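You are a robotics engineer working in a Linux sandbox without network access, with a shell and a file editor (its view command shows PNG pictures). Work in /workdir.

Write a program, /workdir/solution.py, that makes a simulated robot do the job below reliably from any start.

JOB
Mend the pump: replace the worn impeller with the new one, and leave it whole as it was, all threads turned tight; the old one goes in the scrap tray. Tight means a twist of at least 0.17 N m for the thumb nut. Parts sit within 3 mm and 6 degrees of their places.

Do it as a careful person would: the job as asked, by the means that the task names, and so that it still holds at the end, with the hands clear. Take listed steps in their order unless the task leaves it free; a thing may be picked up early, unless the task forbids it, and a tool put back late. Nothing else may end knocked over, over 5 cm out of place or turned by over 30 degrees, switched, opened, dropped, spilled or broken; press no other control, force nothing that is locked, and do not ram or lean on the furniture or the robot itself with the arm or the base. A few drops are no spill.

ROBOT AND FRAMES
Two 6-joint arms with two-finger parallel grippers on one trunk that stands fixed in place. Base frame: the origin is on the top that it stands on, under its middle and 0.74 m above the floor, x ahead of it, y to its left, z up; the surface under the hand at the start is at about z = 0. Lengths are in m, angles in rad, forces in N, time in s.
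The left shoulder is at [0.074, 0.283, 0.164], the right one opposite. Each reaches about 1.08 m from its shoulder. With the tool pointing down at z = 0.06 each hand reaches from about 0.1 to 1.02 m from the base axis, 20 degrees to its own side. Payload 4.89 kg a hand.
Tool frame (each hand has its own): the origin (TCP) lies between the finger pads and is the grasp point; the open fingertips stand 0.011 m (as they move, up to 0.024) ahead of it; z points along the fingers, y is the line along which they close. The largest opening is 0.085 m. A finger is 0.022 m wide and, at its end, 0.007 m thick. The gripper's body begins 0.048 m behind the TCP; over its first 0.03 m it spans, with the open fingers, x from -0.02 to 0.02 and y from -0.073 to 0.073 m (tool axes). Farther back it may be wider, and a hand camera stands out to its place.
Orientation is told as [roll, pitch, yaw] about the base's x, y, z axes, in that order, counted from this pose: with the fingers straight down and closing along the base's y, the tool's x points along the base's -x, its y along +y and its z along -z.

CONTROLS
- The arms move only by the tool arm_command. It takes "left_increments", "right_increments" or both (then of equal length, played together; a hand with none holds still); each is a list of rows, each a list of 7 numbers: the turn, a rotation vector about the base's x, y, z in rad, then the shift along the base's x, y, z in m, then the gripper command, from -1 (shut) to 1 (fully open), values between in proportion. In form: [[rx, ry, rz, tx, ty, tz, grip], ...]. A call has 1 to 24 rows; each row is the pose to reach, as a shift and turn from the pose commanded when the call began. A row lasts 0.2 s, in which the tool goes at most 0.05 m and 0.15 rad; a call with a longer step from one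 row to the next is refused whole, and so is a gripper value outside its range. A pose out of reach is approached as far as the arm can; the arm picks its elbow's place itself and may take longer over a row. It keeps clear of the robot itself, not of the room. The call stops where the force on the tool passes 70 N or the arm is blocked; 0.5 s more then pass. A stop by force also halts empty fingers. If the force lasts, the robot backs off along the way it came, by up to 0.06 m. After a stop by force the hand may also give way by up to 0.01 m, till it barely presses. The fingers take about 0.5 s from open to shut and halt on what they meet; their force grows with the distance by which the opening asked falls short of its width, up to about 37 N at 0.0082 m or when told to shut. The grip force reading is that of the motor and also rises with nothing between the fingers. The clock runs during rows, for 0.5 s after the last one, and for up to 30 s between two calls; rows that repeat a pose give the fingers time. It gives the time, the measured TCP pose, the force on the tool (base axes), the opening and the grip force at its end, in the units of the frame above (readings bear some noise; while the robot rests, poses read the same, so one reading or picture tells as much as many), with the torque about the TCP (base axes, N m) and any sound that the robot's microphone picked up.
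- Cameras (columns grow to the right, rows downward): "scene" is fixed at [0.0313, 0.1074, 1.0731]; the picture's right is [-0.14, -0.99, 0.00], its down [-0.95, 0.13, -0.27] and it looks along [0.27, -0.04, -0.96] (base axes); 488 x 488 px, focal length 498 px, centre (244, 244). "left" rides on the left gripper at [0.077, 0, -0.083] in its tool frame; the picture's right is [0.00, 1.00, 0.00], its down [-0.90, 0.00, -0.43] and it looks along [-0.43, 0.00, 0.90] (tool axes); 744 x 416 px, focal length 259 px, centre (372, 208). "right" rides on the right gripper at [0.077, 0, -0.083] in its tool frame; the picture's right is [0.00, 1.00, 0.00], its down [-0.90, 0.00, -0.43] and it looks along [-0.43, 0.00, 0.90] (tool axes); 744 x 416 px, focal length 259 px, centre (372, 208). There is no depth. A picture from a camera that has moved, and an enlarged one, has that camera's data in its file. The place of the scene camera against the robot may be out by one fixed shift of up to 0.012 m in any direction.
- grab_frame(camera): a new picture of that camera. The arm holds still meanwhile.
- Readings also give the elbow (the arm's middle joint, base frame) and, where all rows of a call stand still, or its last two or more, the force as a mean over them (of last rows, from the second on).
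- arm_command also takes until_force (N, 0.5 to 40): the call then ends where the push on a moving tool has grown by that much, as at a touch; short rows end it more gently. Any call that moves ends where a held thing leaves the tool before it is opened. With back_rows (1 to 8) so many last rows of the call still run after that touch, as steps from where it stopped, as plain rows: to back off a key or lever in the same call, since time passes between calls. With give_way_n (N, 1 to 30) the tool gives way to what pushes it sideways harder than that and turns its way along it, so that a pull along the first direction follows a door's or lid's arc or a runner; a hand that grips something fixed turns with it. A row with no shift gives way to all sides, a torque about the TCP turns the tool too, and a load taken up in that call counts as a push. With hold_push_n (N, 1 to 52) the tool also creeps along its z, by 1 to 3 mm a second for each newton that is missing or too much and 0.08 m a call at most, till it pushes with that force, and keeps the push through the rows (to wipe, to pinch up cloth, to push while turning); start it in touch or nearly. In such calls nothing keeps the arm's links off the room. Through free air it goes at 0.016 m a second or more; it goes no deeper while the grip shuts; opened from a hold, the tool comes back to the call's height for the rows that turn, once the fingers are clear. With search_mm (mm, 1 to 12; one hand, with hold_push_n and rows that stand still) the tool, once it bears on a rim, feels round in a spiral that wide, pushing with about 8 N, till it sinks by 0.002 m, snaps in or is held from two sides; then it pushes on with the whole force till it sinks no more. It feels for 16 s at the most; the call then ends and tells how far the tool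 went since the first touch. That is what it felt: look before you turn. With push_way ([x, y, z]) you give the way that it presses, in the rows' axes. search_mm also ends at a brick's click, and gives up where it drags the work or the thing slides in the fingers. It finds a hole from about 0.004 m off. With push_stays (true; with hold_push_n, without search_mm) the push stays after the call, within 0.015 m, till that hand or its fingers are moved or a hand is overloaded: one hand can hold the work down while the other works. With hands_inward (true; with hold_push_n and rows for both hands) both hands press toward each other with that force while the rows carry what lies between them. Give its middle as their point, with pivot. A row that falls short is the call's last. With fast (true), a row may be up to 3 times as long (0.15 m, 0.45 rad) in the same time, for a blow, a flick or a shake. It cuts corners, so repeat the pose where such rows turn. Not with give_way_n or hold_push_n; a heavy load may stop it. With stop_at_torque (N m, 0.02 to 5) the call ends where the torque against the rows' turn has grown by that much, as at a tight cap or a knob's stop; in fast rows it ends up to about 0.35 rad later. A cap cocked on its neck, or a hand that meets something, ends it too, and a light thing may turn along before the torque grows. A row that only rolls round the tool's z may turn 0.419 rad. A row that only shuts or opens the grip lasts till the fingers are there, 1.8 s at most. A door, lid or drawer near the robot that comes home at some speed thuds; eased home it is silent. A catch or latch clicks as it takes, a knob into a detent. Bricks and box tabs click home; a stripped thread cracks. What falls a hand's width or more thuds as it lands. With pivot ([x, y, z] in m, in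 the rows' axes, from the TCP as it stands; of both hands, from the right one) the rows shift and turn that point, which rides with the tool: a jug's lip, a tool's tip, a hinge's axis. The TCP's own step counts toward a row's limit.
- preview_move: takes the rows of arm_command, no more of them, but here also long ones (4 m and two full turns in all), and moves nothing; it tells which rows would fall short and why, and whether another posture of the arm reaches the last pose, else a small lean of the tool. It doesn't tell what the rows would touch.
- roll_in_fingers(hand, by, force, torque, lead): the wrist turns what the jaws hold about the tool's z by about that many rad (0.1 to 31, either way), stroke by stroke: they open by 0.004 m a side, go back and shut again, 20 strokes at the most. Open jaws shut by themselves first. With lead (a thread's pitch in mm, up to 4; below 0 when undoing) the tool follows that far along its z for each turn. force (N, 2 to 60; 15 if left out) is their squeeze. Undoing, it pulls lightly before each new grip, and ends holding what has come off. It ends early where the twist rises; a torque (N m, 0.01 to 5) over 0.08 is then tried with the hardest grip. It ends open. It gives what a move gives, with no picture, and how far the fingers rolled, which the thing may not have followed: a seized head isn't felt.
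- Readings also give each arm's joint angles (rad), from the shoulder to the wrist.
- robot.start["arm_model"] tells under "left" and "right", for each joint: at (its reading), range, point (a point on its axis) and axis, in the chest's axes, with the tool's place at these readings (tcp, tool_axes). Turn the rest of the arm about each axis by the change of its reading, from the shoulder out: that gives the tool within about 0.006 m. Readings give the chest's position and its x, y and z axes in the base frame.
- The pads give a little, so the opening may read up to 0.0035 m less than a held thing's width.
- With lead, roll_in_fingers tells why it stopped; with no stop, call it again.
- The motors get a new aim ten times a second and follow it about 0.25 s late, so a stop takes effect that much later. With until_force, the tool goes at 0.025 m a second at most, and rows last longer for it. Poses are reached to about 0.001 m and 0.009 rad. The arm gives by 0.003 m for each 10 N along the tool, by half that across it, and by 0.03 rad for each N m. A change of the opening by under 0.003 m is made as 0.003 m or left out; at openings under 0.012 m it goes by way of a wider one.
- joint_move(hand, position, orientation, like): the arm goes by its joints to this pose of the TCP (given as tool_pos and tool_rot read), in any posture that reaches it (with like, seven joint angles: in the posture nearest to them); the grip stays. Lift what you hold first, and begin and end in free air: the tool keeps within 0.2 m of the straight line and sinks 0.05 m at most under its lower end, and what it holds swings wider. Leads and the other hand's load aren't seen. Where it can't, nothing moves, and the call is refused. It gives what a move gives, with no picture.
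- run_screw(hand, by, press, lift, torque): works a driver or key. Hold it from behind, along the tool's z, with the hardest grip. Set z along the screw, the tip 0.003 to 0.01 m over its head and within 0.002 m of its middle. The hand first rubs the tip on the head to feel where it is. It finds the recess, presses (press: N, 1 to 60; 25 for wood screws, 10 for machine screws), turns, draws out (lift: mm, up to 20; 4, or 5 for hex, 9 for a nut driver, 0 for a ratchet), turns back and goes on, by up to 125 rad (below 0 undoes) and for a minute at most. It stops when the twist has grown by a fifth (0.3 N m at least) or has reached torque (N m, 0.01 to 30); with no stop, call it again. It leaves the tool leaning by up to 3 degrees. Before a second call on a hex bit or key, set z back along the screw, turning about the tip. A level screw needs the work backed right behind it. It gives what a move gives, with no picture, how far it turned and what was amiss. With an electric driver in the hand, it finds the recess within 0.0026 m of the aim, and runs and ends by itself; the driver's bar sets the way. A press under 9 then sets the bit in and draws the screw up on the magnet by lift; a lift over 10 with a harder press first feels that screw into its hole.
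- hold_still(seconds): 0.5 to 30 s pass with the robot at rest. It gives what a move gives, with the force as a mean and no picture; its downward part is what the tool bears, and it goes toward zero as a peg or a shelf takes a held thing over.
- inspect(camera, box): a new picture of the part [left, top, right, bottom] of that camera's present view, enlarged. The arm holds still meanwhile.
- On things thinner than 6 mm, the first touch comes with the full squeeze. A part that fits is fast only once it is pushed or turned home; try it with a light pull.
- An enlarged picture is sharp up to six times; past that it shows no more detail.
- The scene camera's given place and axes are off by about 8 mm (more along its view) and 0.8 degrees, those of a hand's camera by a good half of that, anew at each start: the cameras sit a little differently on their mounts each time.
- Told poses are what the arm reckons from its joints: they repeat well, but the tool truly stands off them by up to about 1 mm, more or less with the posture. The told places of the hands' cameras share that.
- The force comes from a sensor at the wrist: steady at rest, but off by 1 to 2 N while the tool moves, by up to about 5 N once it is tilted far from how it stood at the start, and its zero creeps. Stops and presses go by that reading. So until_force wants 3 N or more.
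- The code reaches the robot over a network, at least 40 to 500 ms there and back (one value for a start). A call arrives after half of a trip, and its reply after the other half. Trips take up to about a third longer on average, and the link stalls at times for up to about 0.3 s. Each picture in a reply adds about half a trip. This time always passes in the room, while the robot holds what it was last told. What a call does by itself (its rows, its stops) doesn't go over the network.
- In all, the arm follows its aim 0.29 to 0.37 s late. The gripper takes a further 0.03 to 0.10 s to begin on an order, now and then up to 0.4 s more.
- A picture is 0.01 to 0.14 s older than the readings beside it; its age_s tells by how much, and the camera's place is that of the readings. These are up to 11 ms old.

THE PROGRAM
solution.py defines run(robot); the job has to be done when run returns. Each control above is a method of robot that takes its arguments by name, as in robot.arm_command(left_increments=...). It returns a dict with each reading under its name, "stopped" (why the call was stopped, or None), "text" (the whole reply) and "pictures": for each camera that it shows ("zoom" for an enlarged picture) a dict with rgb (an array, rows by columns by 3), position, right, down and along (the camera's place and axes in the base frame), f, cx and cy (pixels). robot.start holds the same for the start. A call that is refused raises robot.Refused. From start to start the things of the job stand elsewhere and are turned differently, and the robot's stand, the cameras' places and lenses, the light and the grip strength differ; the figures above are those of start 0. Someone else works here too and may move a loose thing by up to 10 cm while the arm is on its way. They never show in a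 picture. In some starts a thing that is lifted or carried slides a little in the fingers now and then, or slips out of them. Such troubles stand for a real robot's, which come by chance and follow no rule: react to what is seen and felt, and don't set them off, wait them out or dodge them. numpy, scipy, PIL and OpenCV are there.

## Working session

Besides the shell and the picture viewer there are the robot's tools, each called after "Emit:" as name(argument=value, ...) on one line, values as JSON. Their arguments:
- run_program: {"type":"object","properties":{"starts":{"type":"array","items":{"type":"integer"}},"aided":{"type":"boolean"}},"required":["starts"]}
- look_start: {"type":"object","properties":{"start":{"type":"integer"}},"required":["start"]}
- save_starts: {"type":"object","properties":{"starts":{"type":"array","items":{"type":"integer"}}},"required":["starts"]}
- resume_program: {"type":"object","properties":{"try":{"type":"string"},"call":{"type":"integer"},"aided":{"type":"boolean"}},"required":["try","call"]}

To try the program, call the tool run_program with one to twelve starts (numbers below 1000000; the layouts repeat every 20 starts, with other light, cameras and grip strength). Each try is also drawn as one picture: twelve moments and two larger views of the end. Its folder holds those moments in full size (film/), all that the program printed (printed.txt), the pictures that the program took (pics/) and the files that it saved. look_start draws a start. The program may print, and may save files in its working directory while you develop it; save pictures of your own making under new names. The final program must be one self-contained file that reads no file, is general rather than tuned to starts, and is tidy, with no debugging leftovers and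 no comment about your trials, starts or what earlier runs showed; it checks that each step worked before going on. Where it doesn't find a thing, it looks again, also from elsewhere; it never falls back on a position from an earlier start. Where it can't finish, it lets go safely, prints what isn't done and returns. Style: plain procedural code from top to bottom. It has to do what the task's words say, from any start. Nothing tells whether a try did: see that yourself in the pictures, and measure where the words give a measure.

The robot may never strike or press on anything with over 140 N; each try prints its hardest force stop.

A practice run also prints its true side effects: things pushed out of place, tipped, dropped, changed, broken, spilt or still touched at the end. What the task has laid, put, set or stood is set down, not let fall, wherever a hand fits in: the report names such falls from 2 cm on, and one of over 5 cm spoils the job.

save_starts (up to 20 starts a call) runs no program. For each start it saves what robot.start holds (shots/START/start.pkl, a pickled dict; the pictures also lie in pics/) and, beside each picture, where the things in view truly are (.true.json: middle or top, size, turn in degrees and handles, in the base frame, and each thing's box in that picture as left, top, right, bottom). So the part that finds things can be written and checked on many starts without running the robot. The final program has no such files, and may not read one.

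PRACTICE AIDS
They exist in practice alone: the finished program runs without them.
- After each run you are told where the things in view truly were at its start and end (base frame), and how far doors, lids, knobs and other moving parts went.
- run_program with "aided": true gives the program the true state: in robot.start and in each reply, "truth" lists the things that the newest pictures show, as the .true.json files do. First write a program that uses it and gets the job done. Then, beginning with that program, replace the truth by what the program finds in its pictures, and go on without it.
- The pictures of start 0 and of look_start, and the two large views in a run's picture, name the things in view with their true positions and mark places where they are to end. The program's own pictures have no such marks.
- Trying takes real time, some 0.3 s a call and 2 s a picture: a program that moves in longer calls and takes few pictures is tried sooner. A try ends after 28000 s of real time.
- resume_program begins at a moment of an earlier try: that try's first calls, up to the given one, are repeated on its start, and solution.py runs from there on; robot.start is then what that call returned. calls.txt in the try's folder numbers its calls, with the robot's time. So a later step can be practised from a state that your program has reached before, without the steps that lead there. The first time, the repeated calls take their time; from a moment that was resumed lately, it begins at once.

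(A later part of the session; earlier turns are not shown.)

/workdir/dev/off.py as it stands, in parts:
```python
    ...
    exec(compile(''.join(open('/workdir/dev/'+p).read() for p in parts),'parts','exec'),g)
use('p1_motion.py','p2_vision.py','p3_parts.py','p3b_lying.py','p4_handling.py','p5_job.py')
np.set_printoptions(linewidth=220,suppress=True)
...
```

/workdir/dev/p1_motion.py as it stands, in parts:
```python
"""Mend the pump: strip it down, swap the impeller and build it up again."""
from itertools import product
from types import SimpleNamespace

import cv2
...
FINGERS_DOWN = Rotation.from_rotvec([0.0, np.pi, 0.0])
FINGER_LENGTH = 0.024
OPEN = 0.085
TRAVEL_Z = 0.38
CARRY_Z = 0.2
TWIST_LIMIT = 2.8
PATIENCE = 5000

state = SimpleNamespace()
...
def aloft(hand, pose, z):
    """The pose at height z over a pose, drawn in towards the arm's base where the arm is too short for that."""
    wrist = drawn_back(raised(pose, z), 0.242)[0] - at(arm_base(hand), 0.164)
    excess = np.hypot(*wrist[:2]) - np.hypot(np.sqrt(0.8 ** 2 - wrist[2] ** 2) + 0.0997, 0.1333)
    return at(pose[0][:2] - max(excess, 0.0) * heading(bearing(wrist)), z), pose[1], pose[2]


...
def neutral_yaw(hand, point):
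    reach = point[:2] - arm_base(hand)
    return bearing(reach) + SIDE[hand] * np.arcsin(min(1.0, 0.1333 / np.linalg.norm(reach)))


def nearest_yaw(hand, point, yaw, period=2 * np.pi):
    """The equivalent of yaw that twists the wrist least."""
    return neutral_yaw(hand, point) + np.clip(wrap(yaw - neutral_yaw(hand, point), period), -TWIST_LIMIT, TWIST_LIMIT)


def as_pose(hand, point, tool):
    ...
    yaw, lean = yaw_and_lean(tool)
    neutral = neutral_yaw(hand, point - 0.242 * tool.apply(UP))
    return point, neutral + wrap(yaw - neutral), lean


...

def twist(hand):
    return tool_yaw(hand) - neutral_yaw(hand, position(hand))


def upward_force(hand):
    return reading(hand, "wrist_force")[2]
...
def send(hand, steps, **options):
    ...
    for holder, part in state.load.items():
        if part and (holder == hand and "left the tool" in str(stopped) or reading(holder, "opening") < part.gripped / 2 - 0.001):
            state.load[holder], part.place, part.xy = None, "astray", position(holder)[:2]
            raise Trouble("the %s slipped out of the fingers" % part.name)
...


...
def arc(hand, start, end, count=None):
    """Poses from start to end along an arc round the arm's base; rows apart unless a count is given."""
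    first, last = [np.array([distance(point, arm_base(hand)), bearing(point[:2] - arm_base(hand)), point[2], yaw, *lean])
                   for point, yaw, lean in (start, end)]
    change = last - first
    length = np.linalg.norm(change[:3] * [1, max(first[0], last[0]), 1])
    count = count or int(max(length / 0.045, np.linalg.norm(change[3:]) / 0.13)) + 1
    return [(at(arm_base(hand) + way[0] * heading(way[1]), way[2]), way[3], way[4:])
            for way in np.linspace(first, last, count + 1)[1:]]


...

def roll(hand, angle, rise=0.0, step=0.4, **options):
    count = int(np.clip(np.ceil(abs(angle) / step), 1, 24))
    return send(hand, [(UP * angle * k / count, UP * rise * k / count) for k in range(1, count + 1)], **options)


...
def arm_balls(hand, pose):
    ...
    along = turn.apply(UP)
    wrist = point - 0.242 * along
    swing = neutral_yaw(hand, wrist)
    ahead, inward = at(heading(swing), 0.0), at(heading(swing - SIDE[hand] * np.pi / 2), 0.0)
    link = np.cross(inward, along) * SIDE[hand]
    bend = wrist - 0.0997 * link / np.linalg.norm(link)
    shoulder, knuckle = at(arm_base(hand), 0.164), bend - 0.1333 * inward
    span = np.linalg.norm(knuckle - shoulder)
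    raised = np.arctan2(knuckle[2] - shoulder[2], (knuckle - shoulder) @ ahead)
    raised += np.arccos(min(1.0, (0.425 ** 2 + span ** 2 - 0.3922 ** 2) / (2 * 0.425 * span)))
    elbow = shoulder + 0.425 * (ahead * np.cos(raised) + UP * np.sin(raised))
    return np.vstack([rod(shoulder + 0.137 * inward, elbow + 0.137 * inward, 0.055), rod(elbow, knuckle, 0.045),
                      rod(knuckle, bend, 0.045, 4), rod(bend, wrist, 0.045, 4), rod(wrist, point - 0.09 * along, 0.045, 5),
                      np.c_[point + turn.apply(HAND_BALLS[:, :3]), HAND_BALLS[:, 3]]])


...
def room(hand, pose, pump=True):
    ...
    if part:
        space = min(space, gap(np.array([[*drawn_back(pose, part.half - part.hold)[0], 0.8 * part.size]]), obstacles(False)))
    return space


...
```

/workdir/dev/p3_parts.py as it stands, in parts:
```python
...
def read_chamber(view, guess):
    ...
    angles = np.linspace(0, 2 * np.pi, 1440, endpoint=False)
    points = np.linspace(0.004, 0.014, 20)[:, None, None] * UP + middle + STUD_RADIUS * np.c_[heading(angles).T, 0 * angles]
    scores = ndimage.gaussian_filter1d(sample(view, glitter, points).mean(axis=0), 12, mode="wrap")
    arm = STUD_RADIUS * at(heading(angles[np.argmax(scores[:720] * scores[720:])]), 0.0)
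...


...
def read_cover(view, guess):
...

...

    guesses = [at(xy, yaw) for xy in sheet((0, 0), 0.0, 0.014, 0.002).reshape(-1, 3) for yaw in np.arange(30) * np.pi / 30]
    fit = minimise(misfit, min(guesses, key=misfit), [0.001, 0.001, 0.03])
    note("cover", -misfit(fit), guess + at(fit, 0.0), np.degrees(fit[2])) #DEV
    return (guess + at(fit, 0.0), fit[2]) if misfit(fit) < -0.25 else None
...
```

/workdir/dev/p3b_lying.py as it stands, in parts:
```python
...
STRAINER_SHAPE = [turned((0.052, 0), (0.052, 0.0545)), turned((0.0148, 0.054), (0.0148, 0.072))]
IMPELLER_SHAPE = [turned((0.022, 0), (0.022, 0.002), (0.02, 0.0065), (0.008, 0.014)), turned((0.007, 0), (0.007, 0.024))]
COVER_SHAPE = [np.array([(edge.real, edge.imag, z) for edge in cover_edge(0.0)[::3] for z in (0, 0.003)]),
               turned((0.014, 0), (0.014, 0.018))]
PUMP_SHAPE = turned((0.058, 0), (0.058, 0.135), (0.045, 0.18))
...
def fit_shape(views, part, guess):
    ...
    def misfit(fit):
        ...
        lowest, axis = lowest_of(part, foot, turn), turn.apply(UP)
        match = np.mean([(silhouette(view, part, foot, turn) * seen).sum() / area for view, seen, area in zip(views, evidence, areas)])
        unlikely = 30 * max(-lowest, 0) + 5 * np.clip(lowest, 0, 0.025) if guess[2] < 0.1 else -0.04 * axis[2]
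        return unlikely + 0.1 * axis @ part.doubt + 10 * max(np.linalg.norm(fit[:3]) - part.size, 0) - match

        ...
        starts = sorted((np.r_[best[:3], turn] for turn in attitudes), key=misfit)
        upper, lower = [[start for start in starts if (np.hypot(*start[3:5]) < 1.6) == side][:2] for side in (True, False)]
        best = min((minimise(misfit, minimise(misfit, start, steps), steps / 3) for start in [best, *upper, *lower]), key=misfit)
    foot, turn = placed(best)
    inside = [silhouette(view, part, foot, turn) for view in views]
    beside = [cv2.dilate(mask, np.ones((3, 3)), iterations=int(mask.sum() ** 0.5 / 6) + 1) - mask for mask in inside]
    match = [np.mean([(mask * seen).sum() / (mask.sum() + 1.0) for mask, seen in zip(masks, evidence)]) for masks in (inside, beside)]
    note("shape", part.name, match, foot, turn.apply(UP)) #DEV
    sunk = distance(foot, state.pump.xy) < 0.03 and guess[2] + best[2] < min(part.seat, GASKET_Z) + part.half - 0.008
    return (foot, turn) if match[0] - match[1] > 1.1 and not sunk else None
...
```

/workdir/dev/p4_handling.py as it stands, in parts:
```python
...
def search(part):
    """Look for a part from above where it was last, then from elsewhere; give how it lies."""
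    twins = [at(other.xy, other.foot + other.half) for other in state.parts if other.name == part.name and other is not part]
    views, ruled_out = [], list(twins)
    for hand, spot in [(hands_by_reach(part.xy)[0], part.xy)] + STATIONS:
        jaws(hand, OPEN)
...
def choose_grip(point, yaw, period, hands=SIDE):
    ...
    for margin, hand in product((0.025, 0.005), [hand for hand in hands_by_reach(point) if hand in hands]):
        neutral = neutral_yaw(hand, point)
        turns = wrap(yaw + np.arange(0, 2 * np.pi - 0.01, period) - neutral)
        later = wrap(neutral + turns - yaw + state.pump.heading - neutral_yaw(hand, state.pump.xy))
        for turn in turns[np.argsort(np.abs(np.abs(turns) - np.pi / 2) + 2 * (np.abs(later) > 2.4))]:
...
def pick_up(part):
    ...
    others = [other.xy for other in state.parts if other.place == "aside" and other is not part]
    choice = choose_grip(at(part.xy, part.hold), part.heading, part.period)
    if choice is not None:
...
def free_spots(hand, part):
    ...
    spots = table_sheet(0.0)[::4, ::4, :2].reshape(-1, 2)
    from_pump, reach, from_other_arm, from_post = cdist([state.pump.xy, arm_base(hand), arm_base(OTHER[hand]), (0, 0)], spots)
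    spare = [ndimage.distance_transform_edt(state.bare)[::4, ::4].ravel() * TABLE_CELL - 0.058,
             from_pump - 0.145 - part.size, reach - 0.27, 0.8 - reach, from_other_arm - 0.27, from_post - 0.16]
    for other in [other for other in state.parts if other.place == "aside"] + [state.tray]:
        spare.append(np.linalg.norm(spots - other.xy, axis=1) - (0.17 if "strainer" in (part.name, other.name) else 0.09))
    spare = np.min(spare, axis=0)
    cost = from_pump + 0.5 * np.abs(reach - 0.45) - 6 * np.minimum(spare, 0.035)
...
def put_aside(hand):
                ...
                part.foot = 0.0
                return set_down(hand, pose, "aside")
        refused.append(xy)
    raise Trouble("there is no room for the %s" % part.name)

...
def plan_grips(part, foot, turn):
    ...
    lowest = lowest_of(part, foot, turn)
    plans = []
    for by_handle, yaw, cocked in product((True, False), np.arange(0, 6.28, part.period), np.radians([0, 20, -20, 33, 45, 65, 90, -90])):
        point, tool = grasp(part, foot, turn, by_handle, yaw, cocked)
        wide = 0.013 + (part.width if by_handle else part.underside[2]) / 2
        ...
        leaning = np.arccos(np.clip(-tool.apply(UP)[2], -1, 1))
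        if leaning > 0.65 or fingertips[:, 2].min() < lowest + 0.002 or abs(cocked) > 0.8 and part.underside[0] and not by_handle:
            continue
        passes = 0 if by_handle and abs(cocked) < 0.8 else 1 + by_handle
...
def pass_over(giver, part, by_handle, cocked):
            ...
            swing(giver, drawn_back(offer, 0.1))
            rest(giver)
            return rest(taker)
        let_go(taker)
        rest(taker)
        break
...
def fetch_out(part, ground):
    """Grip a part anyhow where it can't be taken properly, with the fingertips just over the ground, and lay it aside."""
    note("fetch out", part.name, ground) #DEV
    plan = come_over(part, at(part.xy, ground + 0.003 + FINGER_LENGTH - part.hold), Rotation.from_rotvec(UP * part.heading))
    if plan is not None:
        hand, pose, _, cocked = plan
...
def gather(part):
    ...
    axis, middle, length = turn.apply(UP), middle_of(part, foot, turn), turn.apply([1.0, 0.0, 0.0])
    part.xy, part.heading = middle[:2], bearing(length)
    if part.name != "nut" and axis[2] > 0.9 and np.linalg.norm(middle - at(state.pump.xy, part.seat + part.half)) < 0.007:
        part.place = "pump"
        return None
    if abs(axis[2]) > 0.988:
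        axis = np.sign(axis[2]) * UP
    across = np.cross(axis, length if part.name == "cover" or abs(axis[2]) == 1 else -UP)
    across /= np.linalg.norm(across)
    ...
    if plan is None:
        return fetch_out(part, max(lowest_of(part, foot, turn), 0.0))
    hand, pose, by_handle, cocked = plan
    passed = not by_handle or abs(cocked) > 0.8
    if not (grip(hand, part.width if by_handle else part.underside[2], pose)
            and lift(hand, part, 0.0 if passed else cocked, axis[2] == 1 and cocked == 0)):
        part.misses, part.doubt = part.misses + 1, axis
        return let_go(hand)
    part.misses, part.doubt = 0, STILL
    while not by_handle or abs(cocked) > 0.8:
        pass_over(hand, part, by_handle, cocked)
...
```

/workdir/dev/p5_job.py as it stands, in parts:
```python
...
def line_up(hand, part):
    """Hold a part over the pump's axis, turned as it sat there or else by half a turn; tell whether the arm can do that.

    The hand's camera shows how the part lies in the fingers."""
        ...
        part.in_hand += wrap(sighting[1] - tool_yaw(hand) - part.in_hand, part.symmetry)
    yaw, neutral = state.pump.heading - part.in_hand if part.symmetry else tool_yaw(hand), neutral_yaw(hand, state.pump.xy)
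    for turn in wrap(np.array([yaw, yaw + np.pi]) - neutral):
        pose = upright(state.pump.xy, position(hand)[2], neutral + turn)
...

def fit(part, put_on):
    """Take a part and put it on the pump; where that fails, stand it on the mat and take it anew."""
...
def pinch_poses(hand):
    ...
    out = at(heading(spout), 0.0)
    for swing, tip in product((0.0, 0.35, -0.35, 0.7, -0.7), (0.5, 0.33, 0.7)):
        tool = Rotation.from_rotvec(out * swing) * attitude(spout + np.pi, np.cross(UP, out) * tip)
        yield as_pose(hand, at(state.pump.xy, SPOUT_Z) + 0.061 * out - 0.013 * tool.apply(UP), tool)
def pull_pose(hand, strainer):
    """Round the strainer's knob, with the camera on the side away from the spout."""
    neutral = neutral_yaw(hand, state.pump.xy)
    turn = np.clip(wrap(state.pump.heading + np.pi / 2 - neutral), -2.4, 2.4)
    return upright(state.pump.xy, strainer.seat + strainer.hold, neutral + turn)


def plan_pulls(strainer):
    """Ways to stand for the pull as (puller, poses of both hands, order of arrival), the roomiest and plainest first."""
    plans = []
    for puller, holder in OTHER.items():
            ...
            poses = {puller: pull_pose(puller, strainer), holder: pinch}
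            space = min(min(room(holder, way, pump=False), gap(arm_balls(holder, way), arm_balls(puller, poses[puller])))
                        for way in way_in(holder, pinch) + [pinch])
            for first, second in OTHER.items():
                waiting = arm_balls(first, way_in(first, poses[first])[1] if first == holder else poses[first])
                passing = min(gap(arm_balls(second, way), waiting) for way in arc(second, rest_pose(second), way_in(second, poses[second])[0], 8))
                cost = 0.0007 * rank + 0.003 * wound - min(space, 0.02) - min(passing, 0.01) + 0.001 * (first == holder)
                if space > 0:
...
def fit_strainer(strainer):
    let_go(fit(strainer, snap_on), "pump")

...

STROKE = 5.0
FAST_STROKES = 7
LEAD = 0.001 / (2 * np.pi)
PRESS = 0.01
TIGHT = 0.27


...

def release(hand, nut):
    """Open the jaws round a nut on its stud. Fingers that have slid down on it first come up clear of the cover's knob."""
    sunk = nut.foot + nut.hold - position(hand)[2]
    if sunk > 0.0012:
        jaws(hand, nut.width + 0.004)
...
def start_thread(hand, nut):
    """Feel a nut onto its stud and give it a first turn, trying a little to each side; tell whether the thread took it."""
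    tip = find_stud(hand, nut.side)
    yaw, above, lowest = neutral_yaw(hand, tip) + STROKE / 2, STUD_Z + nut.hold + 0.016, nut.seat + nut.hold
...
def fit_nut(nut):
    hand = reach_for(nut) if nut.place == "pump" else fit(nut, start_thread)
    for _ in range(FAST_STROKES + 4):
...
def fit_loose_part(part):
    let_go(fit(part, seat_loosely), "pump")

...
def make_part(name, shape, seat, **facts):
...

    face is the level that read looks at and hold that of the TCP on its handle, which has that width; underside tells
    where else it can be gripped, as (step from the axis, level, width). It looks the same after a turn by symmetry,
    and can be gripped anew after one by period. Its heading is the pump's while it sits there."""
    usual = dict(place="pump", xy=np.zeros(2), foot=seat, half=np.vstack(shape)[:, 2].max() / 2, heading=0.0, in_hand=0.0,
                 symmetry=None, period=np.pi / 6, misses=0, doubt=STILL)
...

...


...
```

```bash
cd /workdir/dev; mkdir -p v5; cp p*.py v5/; python3 - <<'E'
from ed import *
sub('p4_handling.py',
"choice = choose_grip(at(part.xy, part.hold), part.heading, part.period)",
"choice = choose_grip(at(part.xy, part.hold), part.heading + part.flat, part.period)",
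"""    part.xy, part.heading = middle[:2], bearing(length)
""","""    part.xy = middle[:2]
    if part.name == "cover":
        part.heading += wrap(bearing(length) - part.heading, np.pi)
""",
"""        axis = np.sign(axis[2]) * UP
""","""        axis, length = np.sign(axis[2]) * UP, at(heading(part.heading + part.flat), 0.0)
""")
sub('p5_job.py',
'''    """Round the strainer's knob, with the camera on the side away from the spout."""
    neutral = neutral_yaw(hand, state.pump.xy)
    turn = np.clip(wrap(state.pump.heading + np.pi / 2 - neutral), -2.4, 2.4)
    return upright(state.pump.xy, strainer.seat + strainer.hold, neutral + turn)
''','''    """Round two flats of the strainer's knob, with the camera on the side away from the spout."""
    neutral = neutral_yaw(hand, state.pump.xy)
    yaw = neutral + np.clip(0.98 * wrap(state.pump.heading + np.pi / 2 - neutral), -2.3, 2.3)
    yaw += wrap(state.pump.heading + strainer.flat - yaw, strainer.period)
    return upright(state.pump.xy, strainer.seat + strainer.hold, yaw)
''',
"""    and can be gripped anew after one by period. Its heading is the pump's while it sits there.\"\"\"""",
"""    and can be gripped anew after one by period. Its heading is the pump's while it sits there, and the handle is best
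    gripped turned from that by flat.\"\"\"""",
"symmetry=None, period=np.pi / 6, misses=0","symmetry=None, period=np.pi / 6, flat=0.0, misses=0",
"symmetry=np.pi / 12),","symmetry=np.pi / 12, flat=np.pi / 12),")
E
awk 'length>120 {print FILENAME": "FNR": "length}' p1_motion.py p2_vision.py p3_parts.py p3b_lying.py p4_handling.py p5_job.py; ls /workdir/runs | tail -15; grep -h "HELD strainer\|grip" /workdir/runs/031_start60/notes.txt | head -20
```

```text
p1_motion.py: 165: 130
p1_motion.py: 183: 121
p1_motion.py: 329: 123
p1_motion.py: 355: 125
p3_parts.py: 82: 124
p3_parts.py: 110: 123
p3_parts.py: 160: 123
p3b_lying.py: 12: 121
p3b_lying.py: 56: 135
p3b_lying.py: 67: 123
p3b_lying.py: 68: 129
p3b_lying.py: 72: 134
p4_handling.py: 181: 125
p4_handling.py: 295: 126
p4_handling.py: 299: 122
p4_handling.py: 343: 137
p4_handling.py: 348: 130
p4_handling.py: 406: 122
p4_handling.py: 408: 124
p4_handling.py: 427: 122
p5_job.py: 23: 121
p5_job.py: 30: 123
p5_job.py: 89: 121
p5_job.py: 95: 121
p5_job.py: 99: 146
p5_job.py: 210: 144
p5_job.py: 225: 123
p5_job.py: 288: 123
p5_job.py: 395: 122
p5_job.py: 401: 123
p5_job.py: 405: 123
028_start41
029_start51
030_start53
031_start60
031_start61
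031_start62
031_start63
031_start66
031_start67
031_start68
031_start69
031_start71
031_start73
031_start75
031_start76
 585  668.6 grip [0.2076 0.0651 0.1799] 0.0279
 623  713.3 grip [0.2081 0.0653 0.1764] 0.0139
 728  873.4 grip [0.3258 0.3388 0.0478] 0.0139
 783  942.0 grip [ 0.5399 -0.3401  0.0301] 0.0279
 839 1005.8 grip [ 0.4003 -0.3414  0.0393] 0.0224
1025 1230.7 grip [0.3809 0.1808 0.0403] 0.0221
    if grip(hand, part.width, upright(sighting[0], part.hold, yaw)) and lift(hand, part):
1074 1298.9 grip [0.3807 0.1804 0.0394] 0.0228
1273 1542.2 grip [ 0.4597 -0.1395  0.0832] 0.0299
1293 1565.8 HELD strainer [ 0.4 -0.3 45.6] tilt 0 yaw 142.4 0.0296
```

```bash
cd /workdir/dev; python3 - <<'E'
from ed import *
sub('p5_job.py',"np.clip(0.98 * wrap(","np.clip(wrap(")
# ---- p1
sub('p1_motion.py',
"""TWIST_LIMIT = 2.8
PATIENCE = 5000
""","""TWIST_LIMIT = 2.8
PATIENCE = 5000  # s after which a part that is still not in hand is given up
""",
"""FINGER_LENGTH = 0.024
""","""FINGER_LENGTH = 0.024  # from the TCP to the tips of nearly shut fingers
""",
"""    return neutral_yaw(hand, point) + np.clip(wrap(yaw - neutral_yaw(hand, point), period), -TWIST_LIMIT, TWIST_LIMIT)
""","""    neutral = neutral_yaw(hand, point)
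    return neutral + np.clip(wrap(yaw - neutral, period), -TWIST_LIMIT, TWIST_LIMIT)
""",
"""        if part and (holder == hand and "left the tool" in str(stopped) or reading(holder, "opening") < part.gripped / 2 - 0.001):
""","""        felt_going = holder == hand and "left the tool" in str(stopped)
        if part and (felt_going or reading(holder, "opening") < part.gripped / 2 - 0.001):
""",
"""    first, last = [np.array([distance(point, arm_base(hand)), bearing(point[:2] - arm_base(hand)), point[2], yaw, *lean])
                   for point, yaw, lean in (start, end)]
""","""    base = arm_base(hand)
    first, last = [np.array([distance(point, base), bearing(point[:2] - base), point[2], yaw, *lean])
                   for point, yaw, lean in (start, end)]
""",
"""    return [(at(arm_base(hand) + way[0] * heading(way[1]), way[2]), way[3], way[4:])
""","""    return [(at(base + way[0] * heading(way[1]), way[2]), way[3], way[4:])
""",
"""    swing = neutral_yaw(hand, wrist)
    ahead, inward = at(heading(swing), 0.0), at(heading(swing - SIDE[hand] * np.pi / 2), 0.0)
""","""    plane = neutral_yaw(hand, wrist)
    ahead, inward = at(heading(plane), 0.0), at(heading(plane - SIDE[hand] * np.pi / 2), 0.0)
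""",
"""    raised = np.arctan2(knuckle[2] - shoulder[2], (knuckle - shoulder) @ ahead)
    raised += np.arccos(min(1.0, (0.425 ** 2 + span ** 2 - 0.3922 ** 2) / (2 * 0.425 * span)))
    elbow = shoulder + 0.425 * (ahead * np.cos(raised) + UP * np.sin(raised))
""","""    slope = np.arctan2(knuckle[2] - shoulder[2], (knuckle - shoulder) @ ahead)
    slope += np.arccos(min(1.0, (UPPER_ARM ** 2 + span ** 2 - FOREARM ** 2) / (2 * UPPER_ARM * span)))
    elbow = shoulder + UPPER_ARM * (ahead * np.cos(slope) + UP * np.sin(slope))
""",
"""                      rod(knuckle, bend, 0.045, 4), rod(bend, wrist, 0.045, 4), rod(wrist, point - 0.09 * along, 0.045, 5),
""","""                      rod(knuckle, bend, 0.045, 4), rod(bend, wrist, 0.045, 4),
                      rod(wrist, point - 0.09 * along, 0.045, 5),
""",
"""    wrist = point - 0.242 * along
""","""    wrist = point - TOOL_LENGTH * along
""",
"""    bend = wrist - 0.0997 * link / np.linalg.norm(link)
    shoulder, knuckle = at(arm_base(hand), 0.164), bend - 0.1333 * inward
""","""    bend = wrist - WRIST_LINK * link / np.linalg.norm(link)
    shoulder, knuckle = at(arm_base(hand), SHOULDER_Z), bend - WRIST_OFFSET * inward
""",
"""    wrist = drawn_back(raised(pose, z), 0.242)[0] - at(arm_base(hand), 0.164)
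    excess = np.hypot(*wrist[:2]) - np.hypot(np.sqrt(0.8 ** 2 - wrist[2] ** 2) + 0.0997, 0.1333)
""","""    wrist = drawn_back(raised(pose, z), TOOL_LENGTH)[0] - at(arm_base(hand), SHOULDER_Z)
    excess = np.hypot(*wrist[:2]) - np.hypot(np.sqrt(0.8 ** 2 - wrist[2] ** 2) + WRIST_LINK, WRIST_OFFSET)
""",
"min(1.0, 0.1333 / np.linalg.norm(reach))","min(1.0, WRIST_OFFSET / np.linalg.norm(reach))",
"neutral_yaw(hand, point - 0.242 * tool.apply(UP))","neutral_yaw(hand, point - TOOL_LENGTH * tool.apply(UP))",
"""OPEN = 0.085
""","""SHOULDER_Z, UPPER_ARM, FOREARM, WRIST_OFFSET, WRIST_LINK, TOOL_LENGTH = 0.164, 0.425, 0.3922, 0.1333, 0.0997, 0.242
OPEN = 0.085
""",
"""        space = min(space, gap(np.array([[*drawn_back(pose, part.half - part.hold)[0], 0.8 * part.size]]), obstacles(False)))
""","""        ball = [*drawn_back(pose, part.half - part.hold)[0], 0.8 * part.size]
        space = min(space, gap(np.array([ball]), obstacles(pump=False)))
""",
'''"""Mend the pump: strip it down, swap the impeller and build it up again."""''',
'''"""Mend the pump: strip it down, swap the impeller and build it up again.

The file runs from plain moves through seeing and handling to the job itself, whose steps are listed in run().
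"""''',
"""def twist(hand):
    return tool_yaw(hand) - neutral_yaw(hand, position(hand))


""","")
# ---- p3
sub('p3_parts.py',
"""    points = np.linspace(0.004, 0.014, 20)[:, None, None] * UP + middle + STUD_RADIUS * np.c_[heading(angles).T, 0 * angles]
""","""    circle = middle + STUD_RADIUS * np.c_[heading(angles).T, 0 * angles]
    points = circle + np.linspace(0.004, 0.014, 20)[:, None, None] * UP
""",
"""    guesses = [at(xy, yaw) for xy in sheet((0, 0), 0.0, 0.014, 0.002).reshape(-1, 3) for yaw in np.arange(30) * np.pi / 30]
""","""    guesses = [at(xy, yaw) for xy in sheet((0, 0), 0.0, 0.014, 0.002).reshape(-1, 3)
               for yaw in np.arange(30) * np.pi / 30]
""")
sub('p3b_lying.py',
"""IMPELLER_SHAPE = [turned((0.022, 0), (0.022, 0.002), (0.02, 0.0065), (0.008, 0.014)), turned((0.007, 0), (0.007, 0.024))]
""","""IMPELLER_SHAPE = [turned((0.022, 0), (0.022, 0.002), (0.02, 0.0065), (0.008, 0.014)),
                  turned((0.007, 0), (0.007, 0.024))]
""",
"""        match = np.mean([(silhouette(view, part, foot, turn) * seen).sum() / area for view, seen, area in zip(views, evidence, areas)])
""","""        match = np.mean([(silhouette(view, part, foot, turn) * seen).sum() / area
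                         for view, seen, area in zip(views, evidence, areas)])
""",
"""        upper, lower = [[start for start in starts if (np.hypot(*start[3:5]) < 1.6) == side][:2] for side in (True, False)]
        best = min((minimise(misfit, minimise(misfit, start, steps), steps / 3) for start in [best, *upper, *lower]), key=misfit)
""","""        right_way_up = [start for start in starts if np.hypot(*start[3:5]) < 1.6]
        upside_down = [start for start in starts if np.hypot(*start[3:5]) >= 1.6]
        best = min((minimise(misfit, minimise(misfit, start, steps), steps / 3)
                    for start in [best, *right_way_up[:2], *upside_down[:2]]), key=misfit)
""",
"""    match = [np.mean([(mask * seen).sum() / (mask.sum() + 1.0) for mask, seen in zip(masks, evidence)]) for masks in (inside, beside)]
""","""    match = [np.mean([(mask * seen).sum() / (mask.sum() + 1.0) for mask, seen in zip(masks, evidence)])
             for masks in (inside, beside)]
""")
# ---- p4
sub('p4_handling.py',
"""    twins = [at(other.xy, other.foot + other.half) for other in state.parts if other.name == part.name and other is not part]
""","""    twins = [at(other.xy, other.foot + other.half) for other in state.parts
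             if other.name == part.name and other is not part]
""",
"""    from_pump, reach, from_other_arm, from_post = cdist([state.pump.xy, arm_base(hand), arm_base(OTHER[hand]), (0, 0)], spots)
""","""    landmarks = [state.pump.xy, arm_base(hand), arm_base(OTHER[hand]), (0, 0)]
    from_pump, reach, from_other_arm, from_post = cdist(landmarks, spots)
""",
"""        spare.append(np.linalg.norm(spots - other.xy, axis=1) - (0.17 if "strainer" in (part.name, other.name) else 0.09))
""","""        apart = 0.17 if "strainer" in (part.name, other.name) else 0.09
        spare.append(np.linalg.norm(spots - other.xy, axis=1) - apart)
""",
"""                return set_down(hand, pose, "aside")
""","""                set_down(hand, pose, "aside")
                return
""",
"""    plans = []
    for by_handle, yaw, cocked in product((True, False), np.arange(0, 6.28, part.period), np.radians([0, 20, -20, 33, 45, 65, 90, -90])):
""","""    plans, cocks = [], np.radians([0, 20, -20, 33, 45, 65, 90, -90])
    for by_handle, yaw, cocked in product((True, False), np.arange(0, 6.28, part.period), cocks):
""",
"""        if leaning > 0.65 or fingertips[:, 2].min() < lowest + 0.002 or abs(cocked) > 0.8 and part.underside[0] and not by_handle:
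""","""        across_wall = abs(cocked) > 0.8 and part.underside[0] and not by_handle
        if leaning > 0.65 or fingertips[:, 2].min() < lowest + 0.002 or across_wall:
""",
"""            rest(giver)
            return rest(taker)
""","""            rest(giver)
            rest(taker)
            return
""",
'''    """Grip a part anyhow where it can't be taken properly, with the fingertips just over the ground, and lay it aside."""
''','''    """Grip a part that can't be taken properly anyhow, with the fingertips just over the ground, and lay it aside."""
''',
"""    plan = come_over(part, at(part.xy, ground + 0.003 + FINGER_LENGTH - part.hold), Rotation.from_rotvec(UP * part.heading))
""","""    foot = at(part.xy, ground + 0.003 + FINGER_LENGTH - part.hold)
    plan = come_over(part, foot, Rotation.from_rotvec(UP * part.heading))
""",
"""    if part.name != "nut" and axis[2] > 0.9 and np.linalg.norm(middle - at(state.pump.xy, part.seat + part.half)) < 0.007:
""","""    off_seat = np.linalg.norm(middle - at(state.pump.xy, part.seat + part.half))
    if part.name != "nut" and axis[2] > 0.9 and off_seat < 0.007:
""",
"""        return fetch_out(part, max(lowest_of(part, foot, turn), 0.0))
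""","""        fetch_out(part, max(lowest_of(part, foot, turn), 0.0))
        return None
""",
"""        part.misses, part.doubt = part.misses + 1, axis
        return let_go(hand)
""","""        part.misses, part.doubt = part.misses + 1, axis
        let_go(hand)
        return None
""")
# ---- p5
sub('p5_job.py',
'''    """Hold a part over the pump's axis, turned as it sat there or else by half a turn; tell whether the arm can do that.
''','''    """Hold a part over the pump's axis, turned as it sat there or else by half a turn; tell whether that worked.
''',
"""    yaw, neutral = state.pump.heading - part.in_hand if part.symmetry else tool_yaw(hand), neutral_yaw(hand, state.pump.xy)
""","""    yaw = state.pump.heading - part.in_hand if part.symmetry else tool_yaw(hand)
    neutral = neutral_yaw(hand, state.pump.xy)
""",
"""    for swing, tip in product((0.0, 0.35, -0.35, 0.7, -0.7), (0.5, 0.33, 0.7)):
        tool = Rotation.from_rotvec(out * swing)""","""    for aside, tip in product((0.0, 0.35, -0.35, 0.7, -0.7), (0.5, 0.33, 0.7)):
        tool = Rotation.from_rotvec(out * aside)""",
'''    """Ways to stand for the pull as (puller, poses of both hands, order of arrival), the roomiest and plainest first."""
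''','''    """Ways to stand for the pull as (puller, poses of both hands, order of arrival); the roomiest first."""
''',
"""            space = min(min(room(holder, way, pump=False), gap(arm_balls(holder, way), arm_balls(puller, poses[puller])))
""","""            pulling = arm_balls(puller, poses[puller])
            space = min(min(room(holder, way, pump=False), gap(arm_balls(holder, way), pulling))
""",
"""                passing = min(gap(arm_balls(second, way), waiting) for way in arc(second, rest_pose(second), way_in(second, poses[second])[0], 8))
""","""                coming = arc(second, rest_pose(second), way_in(second, poses[second])[0], 8)
                passing = min(gap(arm_balls(second, way), waiting) for way in coming)
""",
"""STROKE = 5.0
FAST_STROKES = 7
LEAD = 0.001 / (2 * np.pi)
PRESS = 0.01
TIGHT = 0.27
""","""STROKE = 5.0
FAST_STROKES = 7
LEAD = 0.001 / (2 * np.pi)  # m for each rad
PRESS = 0.01  # m by which the hand bears down on a stiff nut
TIGHT = 0.27  # N m; well over the twist asked, as the reading includes the drag of the pressed thread
""",
"""                release(hand, nut)
                return let_go(hand)
""","""                release(hand, nut)
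                let_go(hand)
                return
""",
"""    face is the level that read looks at and hold that of the TCP on its handle, which has that width; underside tells
    where else it can be gripped, as (step from the axis, level, width). It looks the same after a turn by symmetry,
    and can be gripped anew after one by period. Its heading is the pump's while it sits there, and the handle is best
    gripped turned from that by flat.""","""    face is the level that read looks at and hold that of the TCP on its handle, which has that width; underside tells
    where else it can be gripped, as (step from the axis, level, width). It looks the same after a turn by symmetry,
    and can be gripped anew after one by period. Its heading is the pump's while it sits there, and the handle is best
    gripped turned from that by flat.""",
"""    usual = dict(place="pump", xy=np.zeros(2), foot=seat, half=np.vstack(shape)[:, 2].max() / 2, heading=0.0, in_hand=0.0,
                 symmetry=None,""","""    usual = dict(place="pump", xy=np.zeros(2), foot=seat, half=np.vstack(shape)[:, 2].max() / 2, heading=0.0,
                 in_hand=0.0, symmetry=None,""")
between('p5_job.py','def make_parts():','def begin(robot)','''def make_parts():
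    nut = dict(shape=NUT_SHAPE, seat=0.154, tint="shiny", size=0.026, pattern=NUT_FACE,
               read=round_reader(NUT_FACE, 0.008), face=0.026, hold=0.040, width=0.0225,
               underside=(0.0, 0.012, 0.0125), take_off=unscrew, strokes=0)
    impeller = dict(shape=IMPELLER_SHAPE, seat=0.137, size=0.035, read=round_reader(HUB_FACE, 0.008),
                    face=0.024, hold=0.039, width=0.014, underside=(0.0, 0.011, 0.043), take_off=lift_out)
    return [make_part("strainer", STRAINER_SHAPE, 0.131, tint="blue", size=0.075, pattern=STRAINER_RIM,
                      read=read_strainer, face=0.054, hold=0.083, width=0.0295, underside=(0.051, 0.02, 0.003),
                      take_off=pull_off, symmetry=np.pi / 12, flat=np.pi / 12),
            make_part("nut", side=1, **nut),
            make_part("nut", side=-1, **nut),
            make_part("cover", COVER_SHAPE, 0.150, tint="dark", size=0.056, pattern=COVER_PLATE,
                      read=read_cover, face=0.002, hold=0.030, width=0.028, underside=(0.0, 0.012, 0.056),
                      take_off=lift_out, symmetry=np.pi, period=np.pi),
            make_part("worn impeller", tint="olive", pattern=WORN_DISC, **impeller),
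            make_part("new impeller", tint="orange", pattern=IMPELLER_DISC, place="astray", **impeller)]


''')
E
grep -n "twist(" p*.py; python3 build.py final; awk 'length>120 {print FNR": "length}' ../solution.py; python3 - <<'E'
import ast,builtins,re
s=open('/workdir/solution.py').read(); t=ast.parse(s)
top={n.name for n in t.body if isinstance(n,(ast.FunctionDef,ast.ClassDef))}
for n in t.body:
    if isinstance(n,ast.Assign):
        for x in ast.walk(n.targets[0]):
            if isinstance(x,ast.Name): top.add(x.id)
    if isinstance(n,(ast.Import,ast.ImportFrom)):
        for a in n.names: top.add(a.asname or a.name)
loads=[x.id for x in ast.walk(t) if isinstance(x,ast.Name) and isinstance(x.ctx,ast.Load)]
print('unused',[k for k in top if k not in loads])
for f in t.body:
    if isinstance(f,ast.FunctionDef):
        st={x.id for x in ast.walk(f) if isinstance(x,ast.Name) and isinstance(x.ctx,ast.Store)}|{x.arg for x in ast.walk(f) if isinstance(x,ast.arg)}|{x.name for x in ast.walk(f) if isinstance(x,(ast.FunctionDef,ast.ExceptHandler))}
        ld={x.id for x in ast.walk(f) if isinstance(x,ast.Name) and isinstance(x.ctx,ast.Load)}
        u=ld-st-top-set(dir(builtins))
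        if u: print('undefined',f.name,u)
        sh=(st-{f.name})&top
        if sh: print('shadow',f.name,sh)
        un=st-ld-{f.name,'_',None}
        if un: print('unused local',f.name,un)
E
python3 build.py
```

```text
1816 lines
1549: 123
1612: 123
unused ['run']
shadow roll {'rise'}
shadow read_cover {'fit'}
shadow fit_mount {'fit'}
shadow fit_shape {'fit'}
1953 lines
```

```bash
cd /workdir/dev; python3 build.py final >/dev/null; sed -n '1549p;1612p' ../solution.py; python3 - <<'E'
from ed import *
sub('p5_job.py',
"TIGHT = 0.27  # N m; well over the twist asked, as the reading includes the drag of the pressed thread","TIGHT = 0.27  # N m: the twist asked, with a good margin",
"def fit(part, put_on):","def install(part, put_on):",
"let_go(fit(strainer, snap_on)","let_go(install(strainer, snap_on)",
"else fit(nut, start_thread)","else install(nut, start_thread)",
"let_go(fit(part, seat_loosely)","let_go(install(part, seat_loosely)",
'''    """Open the jaws round a nut on its stud. Fingers that have slid down on it first come up clear of the cover's knob."""
''','''    """Open the jaws round a nut on its stud; fingers that have slid down first come up clear of the cover's knob."""
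''',
'''    """Feel a nut onto its stud and give it a first turn, trying a little to each side; tell whether the thread took it."""
''','''    """Feel a nut onto its stud and give it a turn, trying a little to each side; tell whether the thread took it."""
''')
sub('p1_motion.py',
"def roll(hand, angle, rise=0.0, step=0.4, **options):","def roll(hand, angle, climb=0.0, step=0.4, **options):",
"UP * rise * k / count","UP * climb * k / count")
E
python3 build.py final;  awk 'length>120 {print FNR": "length}' ../solution.py; grep -n "rise=" p*.py
cat > x6.py <<'E'

plain_move, plain_stage = move, stage
DEV.todo, DEV.now = None, None
def stage(steps, count):
    if DEV.todo is None:
        DEV.rng = np.random.default_rng(int(abs(state.robot.start["pictures"]["scene"]["rgb"].astype(float).sum())) % 100000)
        names = ["take off the strainer", "undo the first nut", "lift off the cover", "put the worn", "fit the new", "put the cover", "tighten the first", "snap the"]
        DEV.todo = list(DEV.rng.choice(names, 2, replace=False, p=np.array([1, 1.2, 1.2, 1.2, 1.2, 1.2, 1, 1]) / 9))
        print("Trouble plan:", [str(x) for x in DEV.todo])
    DEV.now = any(steps[count][0].startswith(n) for n in DEV.todo)
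    plain_stage(steps, count)
def move(hand, pose):
    part = state.load[hand]
    if DEV.now and part and np.linalg.norm(position(hand) - pose[0]) > 0.05 and DEV.rng.random() < 0.55:
        DEV.now = False
        way = arc(hand, pose_of(hand), pose, 10)[DEV.rng.integers(0, 10)]
        plain_move(hand, way)
        note("DROP", part.name, position(hand))
        state.robot.arm_command(**{hand + "_increments": [[0, 0, 0, 0, 0, 0, float(min(1, (reading(hand, "opening") + 0.012) / 0.0425 - 1))]]})
        jaws(hand, 0.0)
    plain_move(hand, pose)
E
python3 build.py extra=x6.py
```

```text
    """Open the jaws round a nut on its stud. Fingers that have slid down on it first come up clear of the cover's knob."""
    """Feel a nut onto its stud and give it a first turn, trying a little to each side; tell whether the thread took it."""
1816 lines
1974 lines
```

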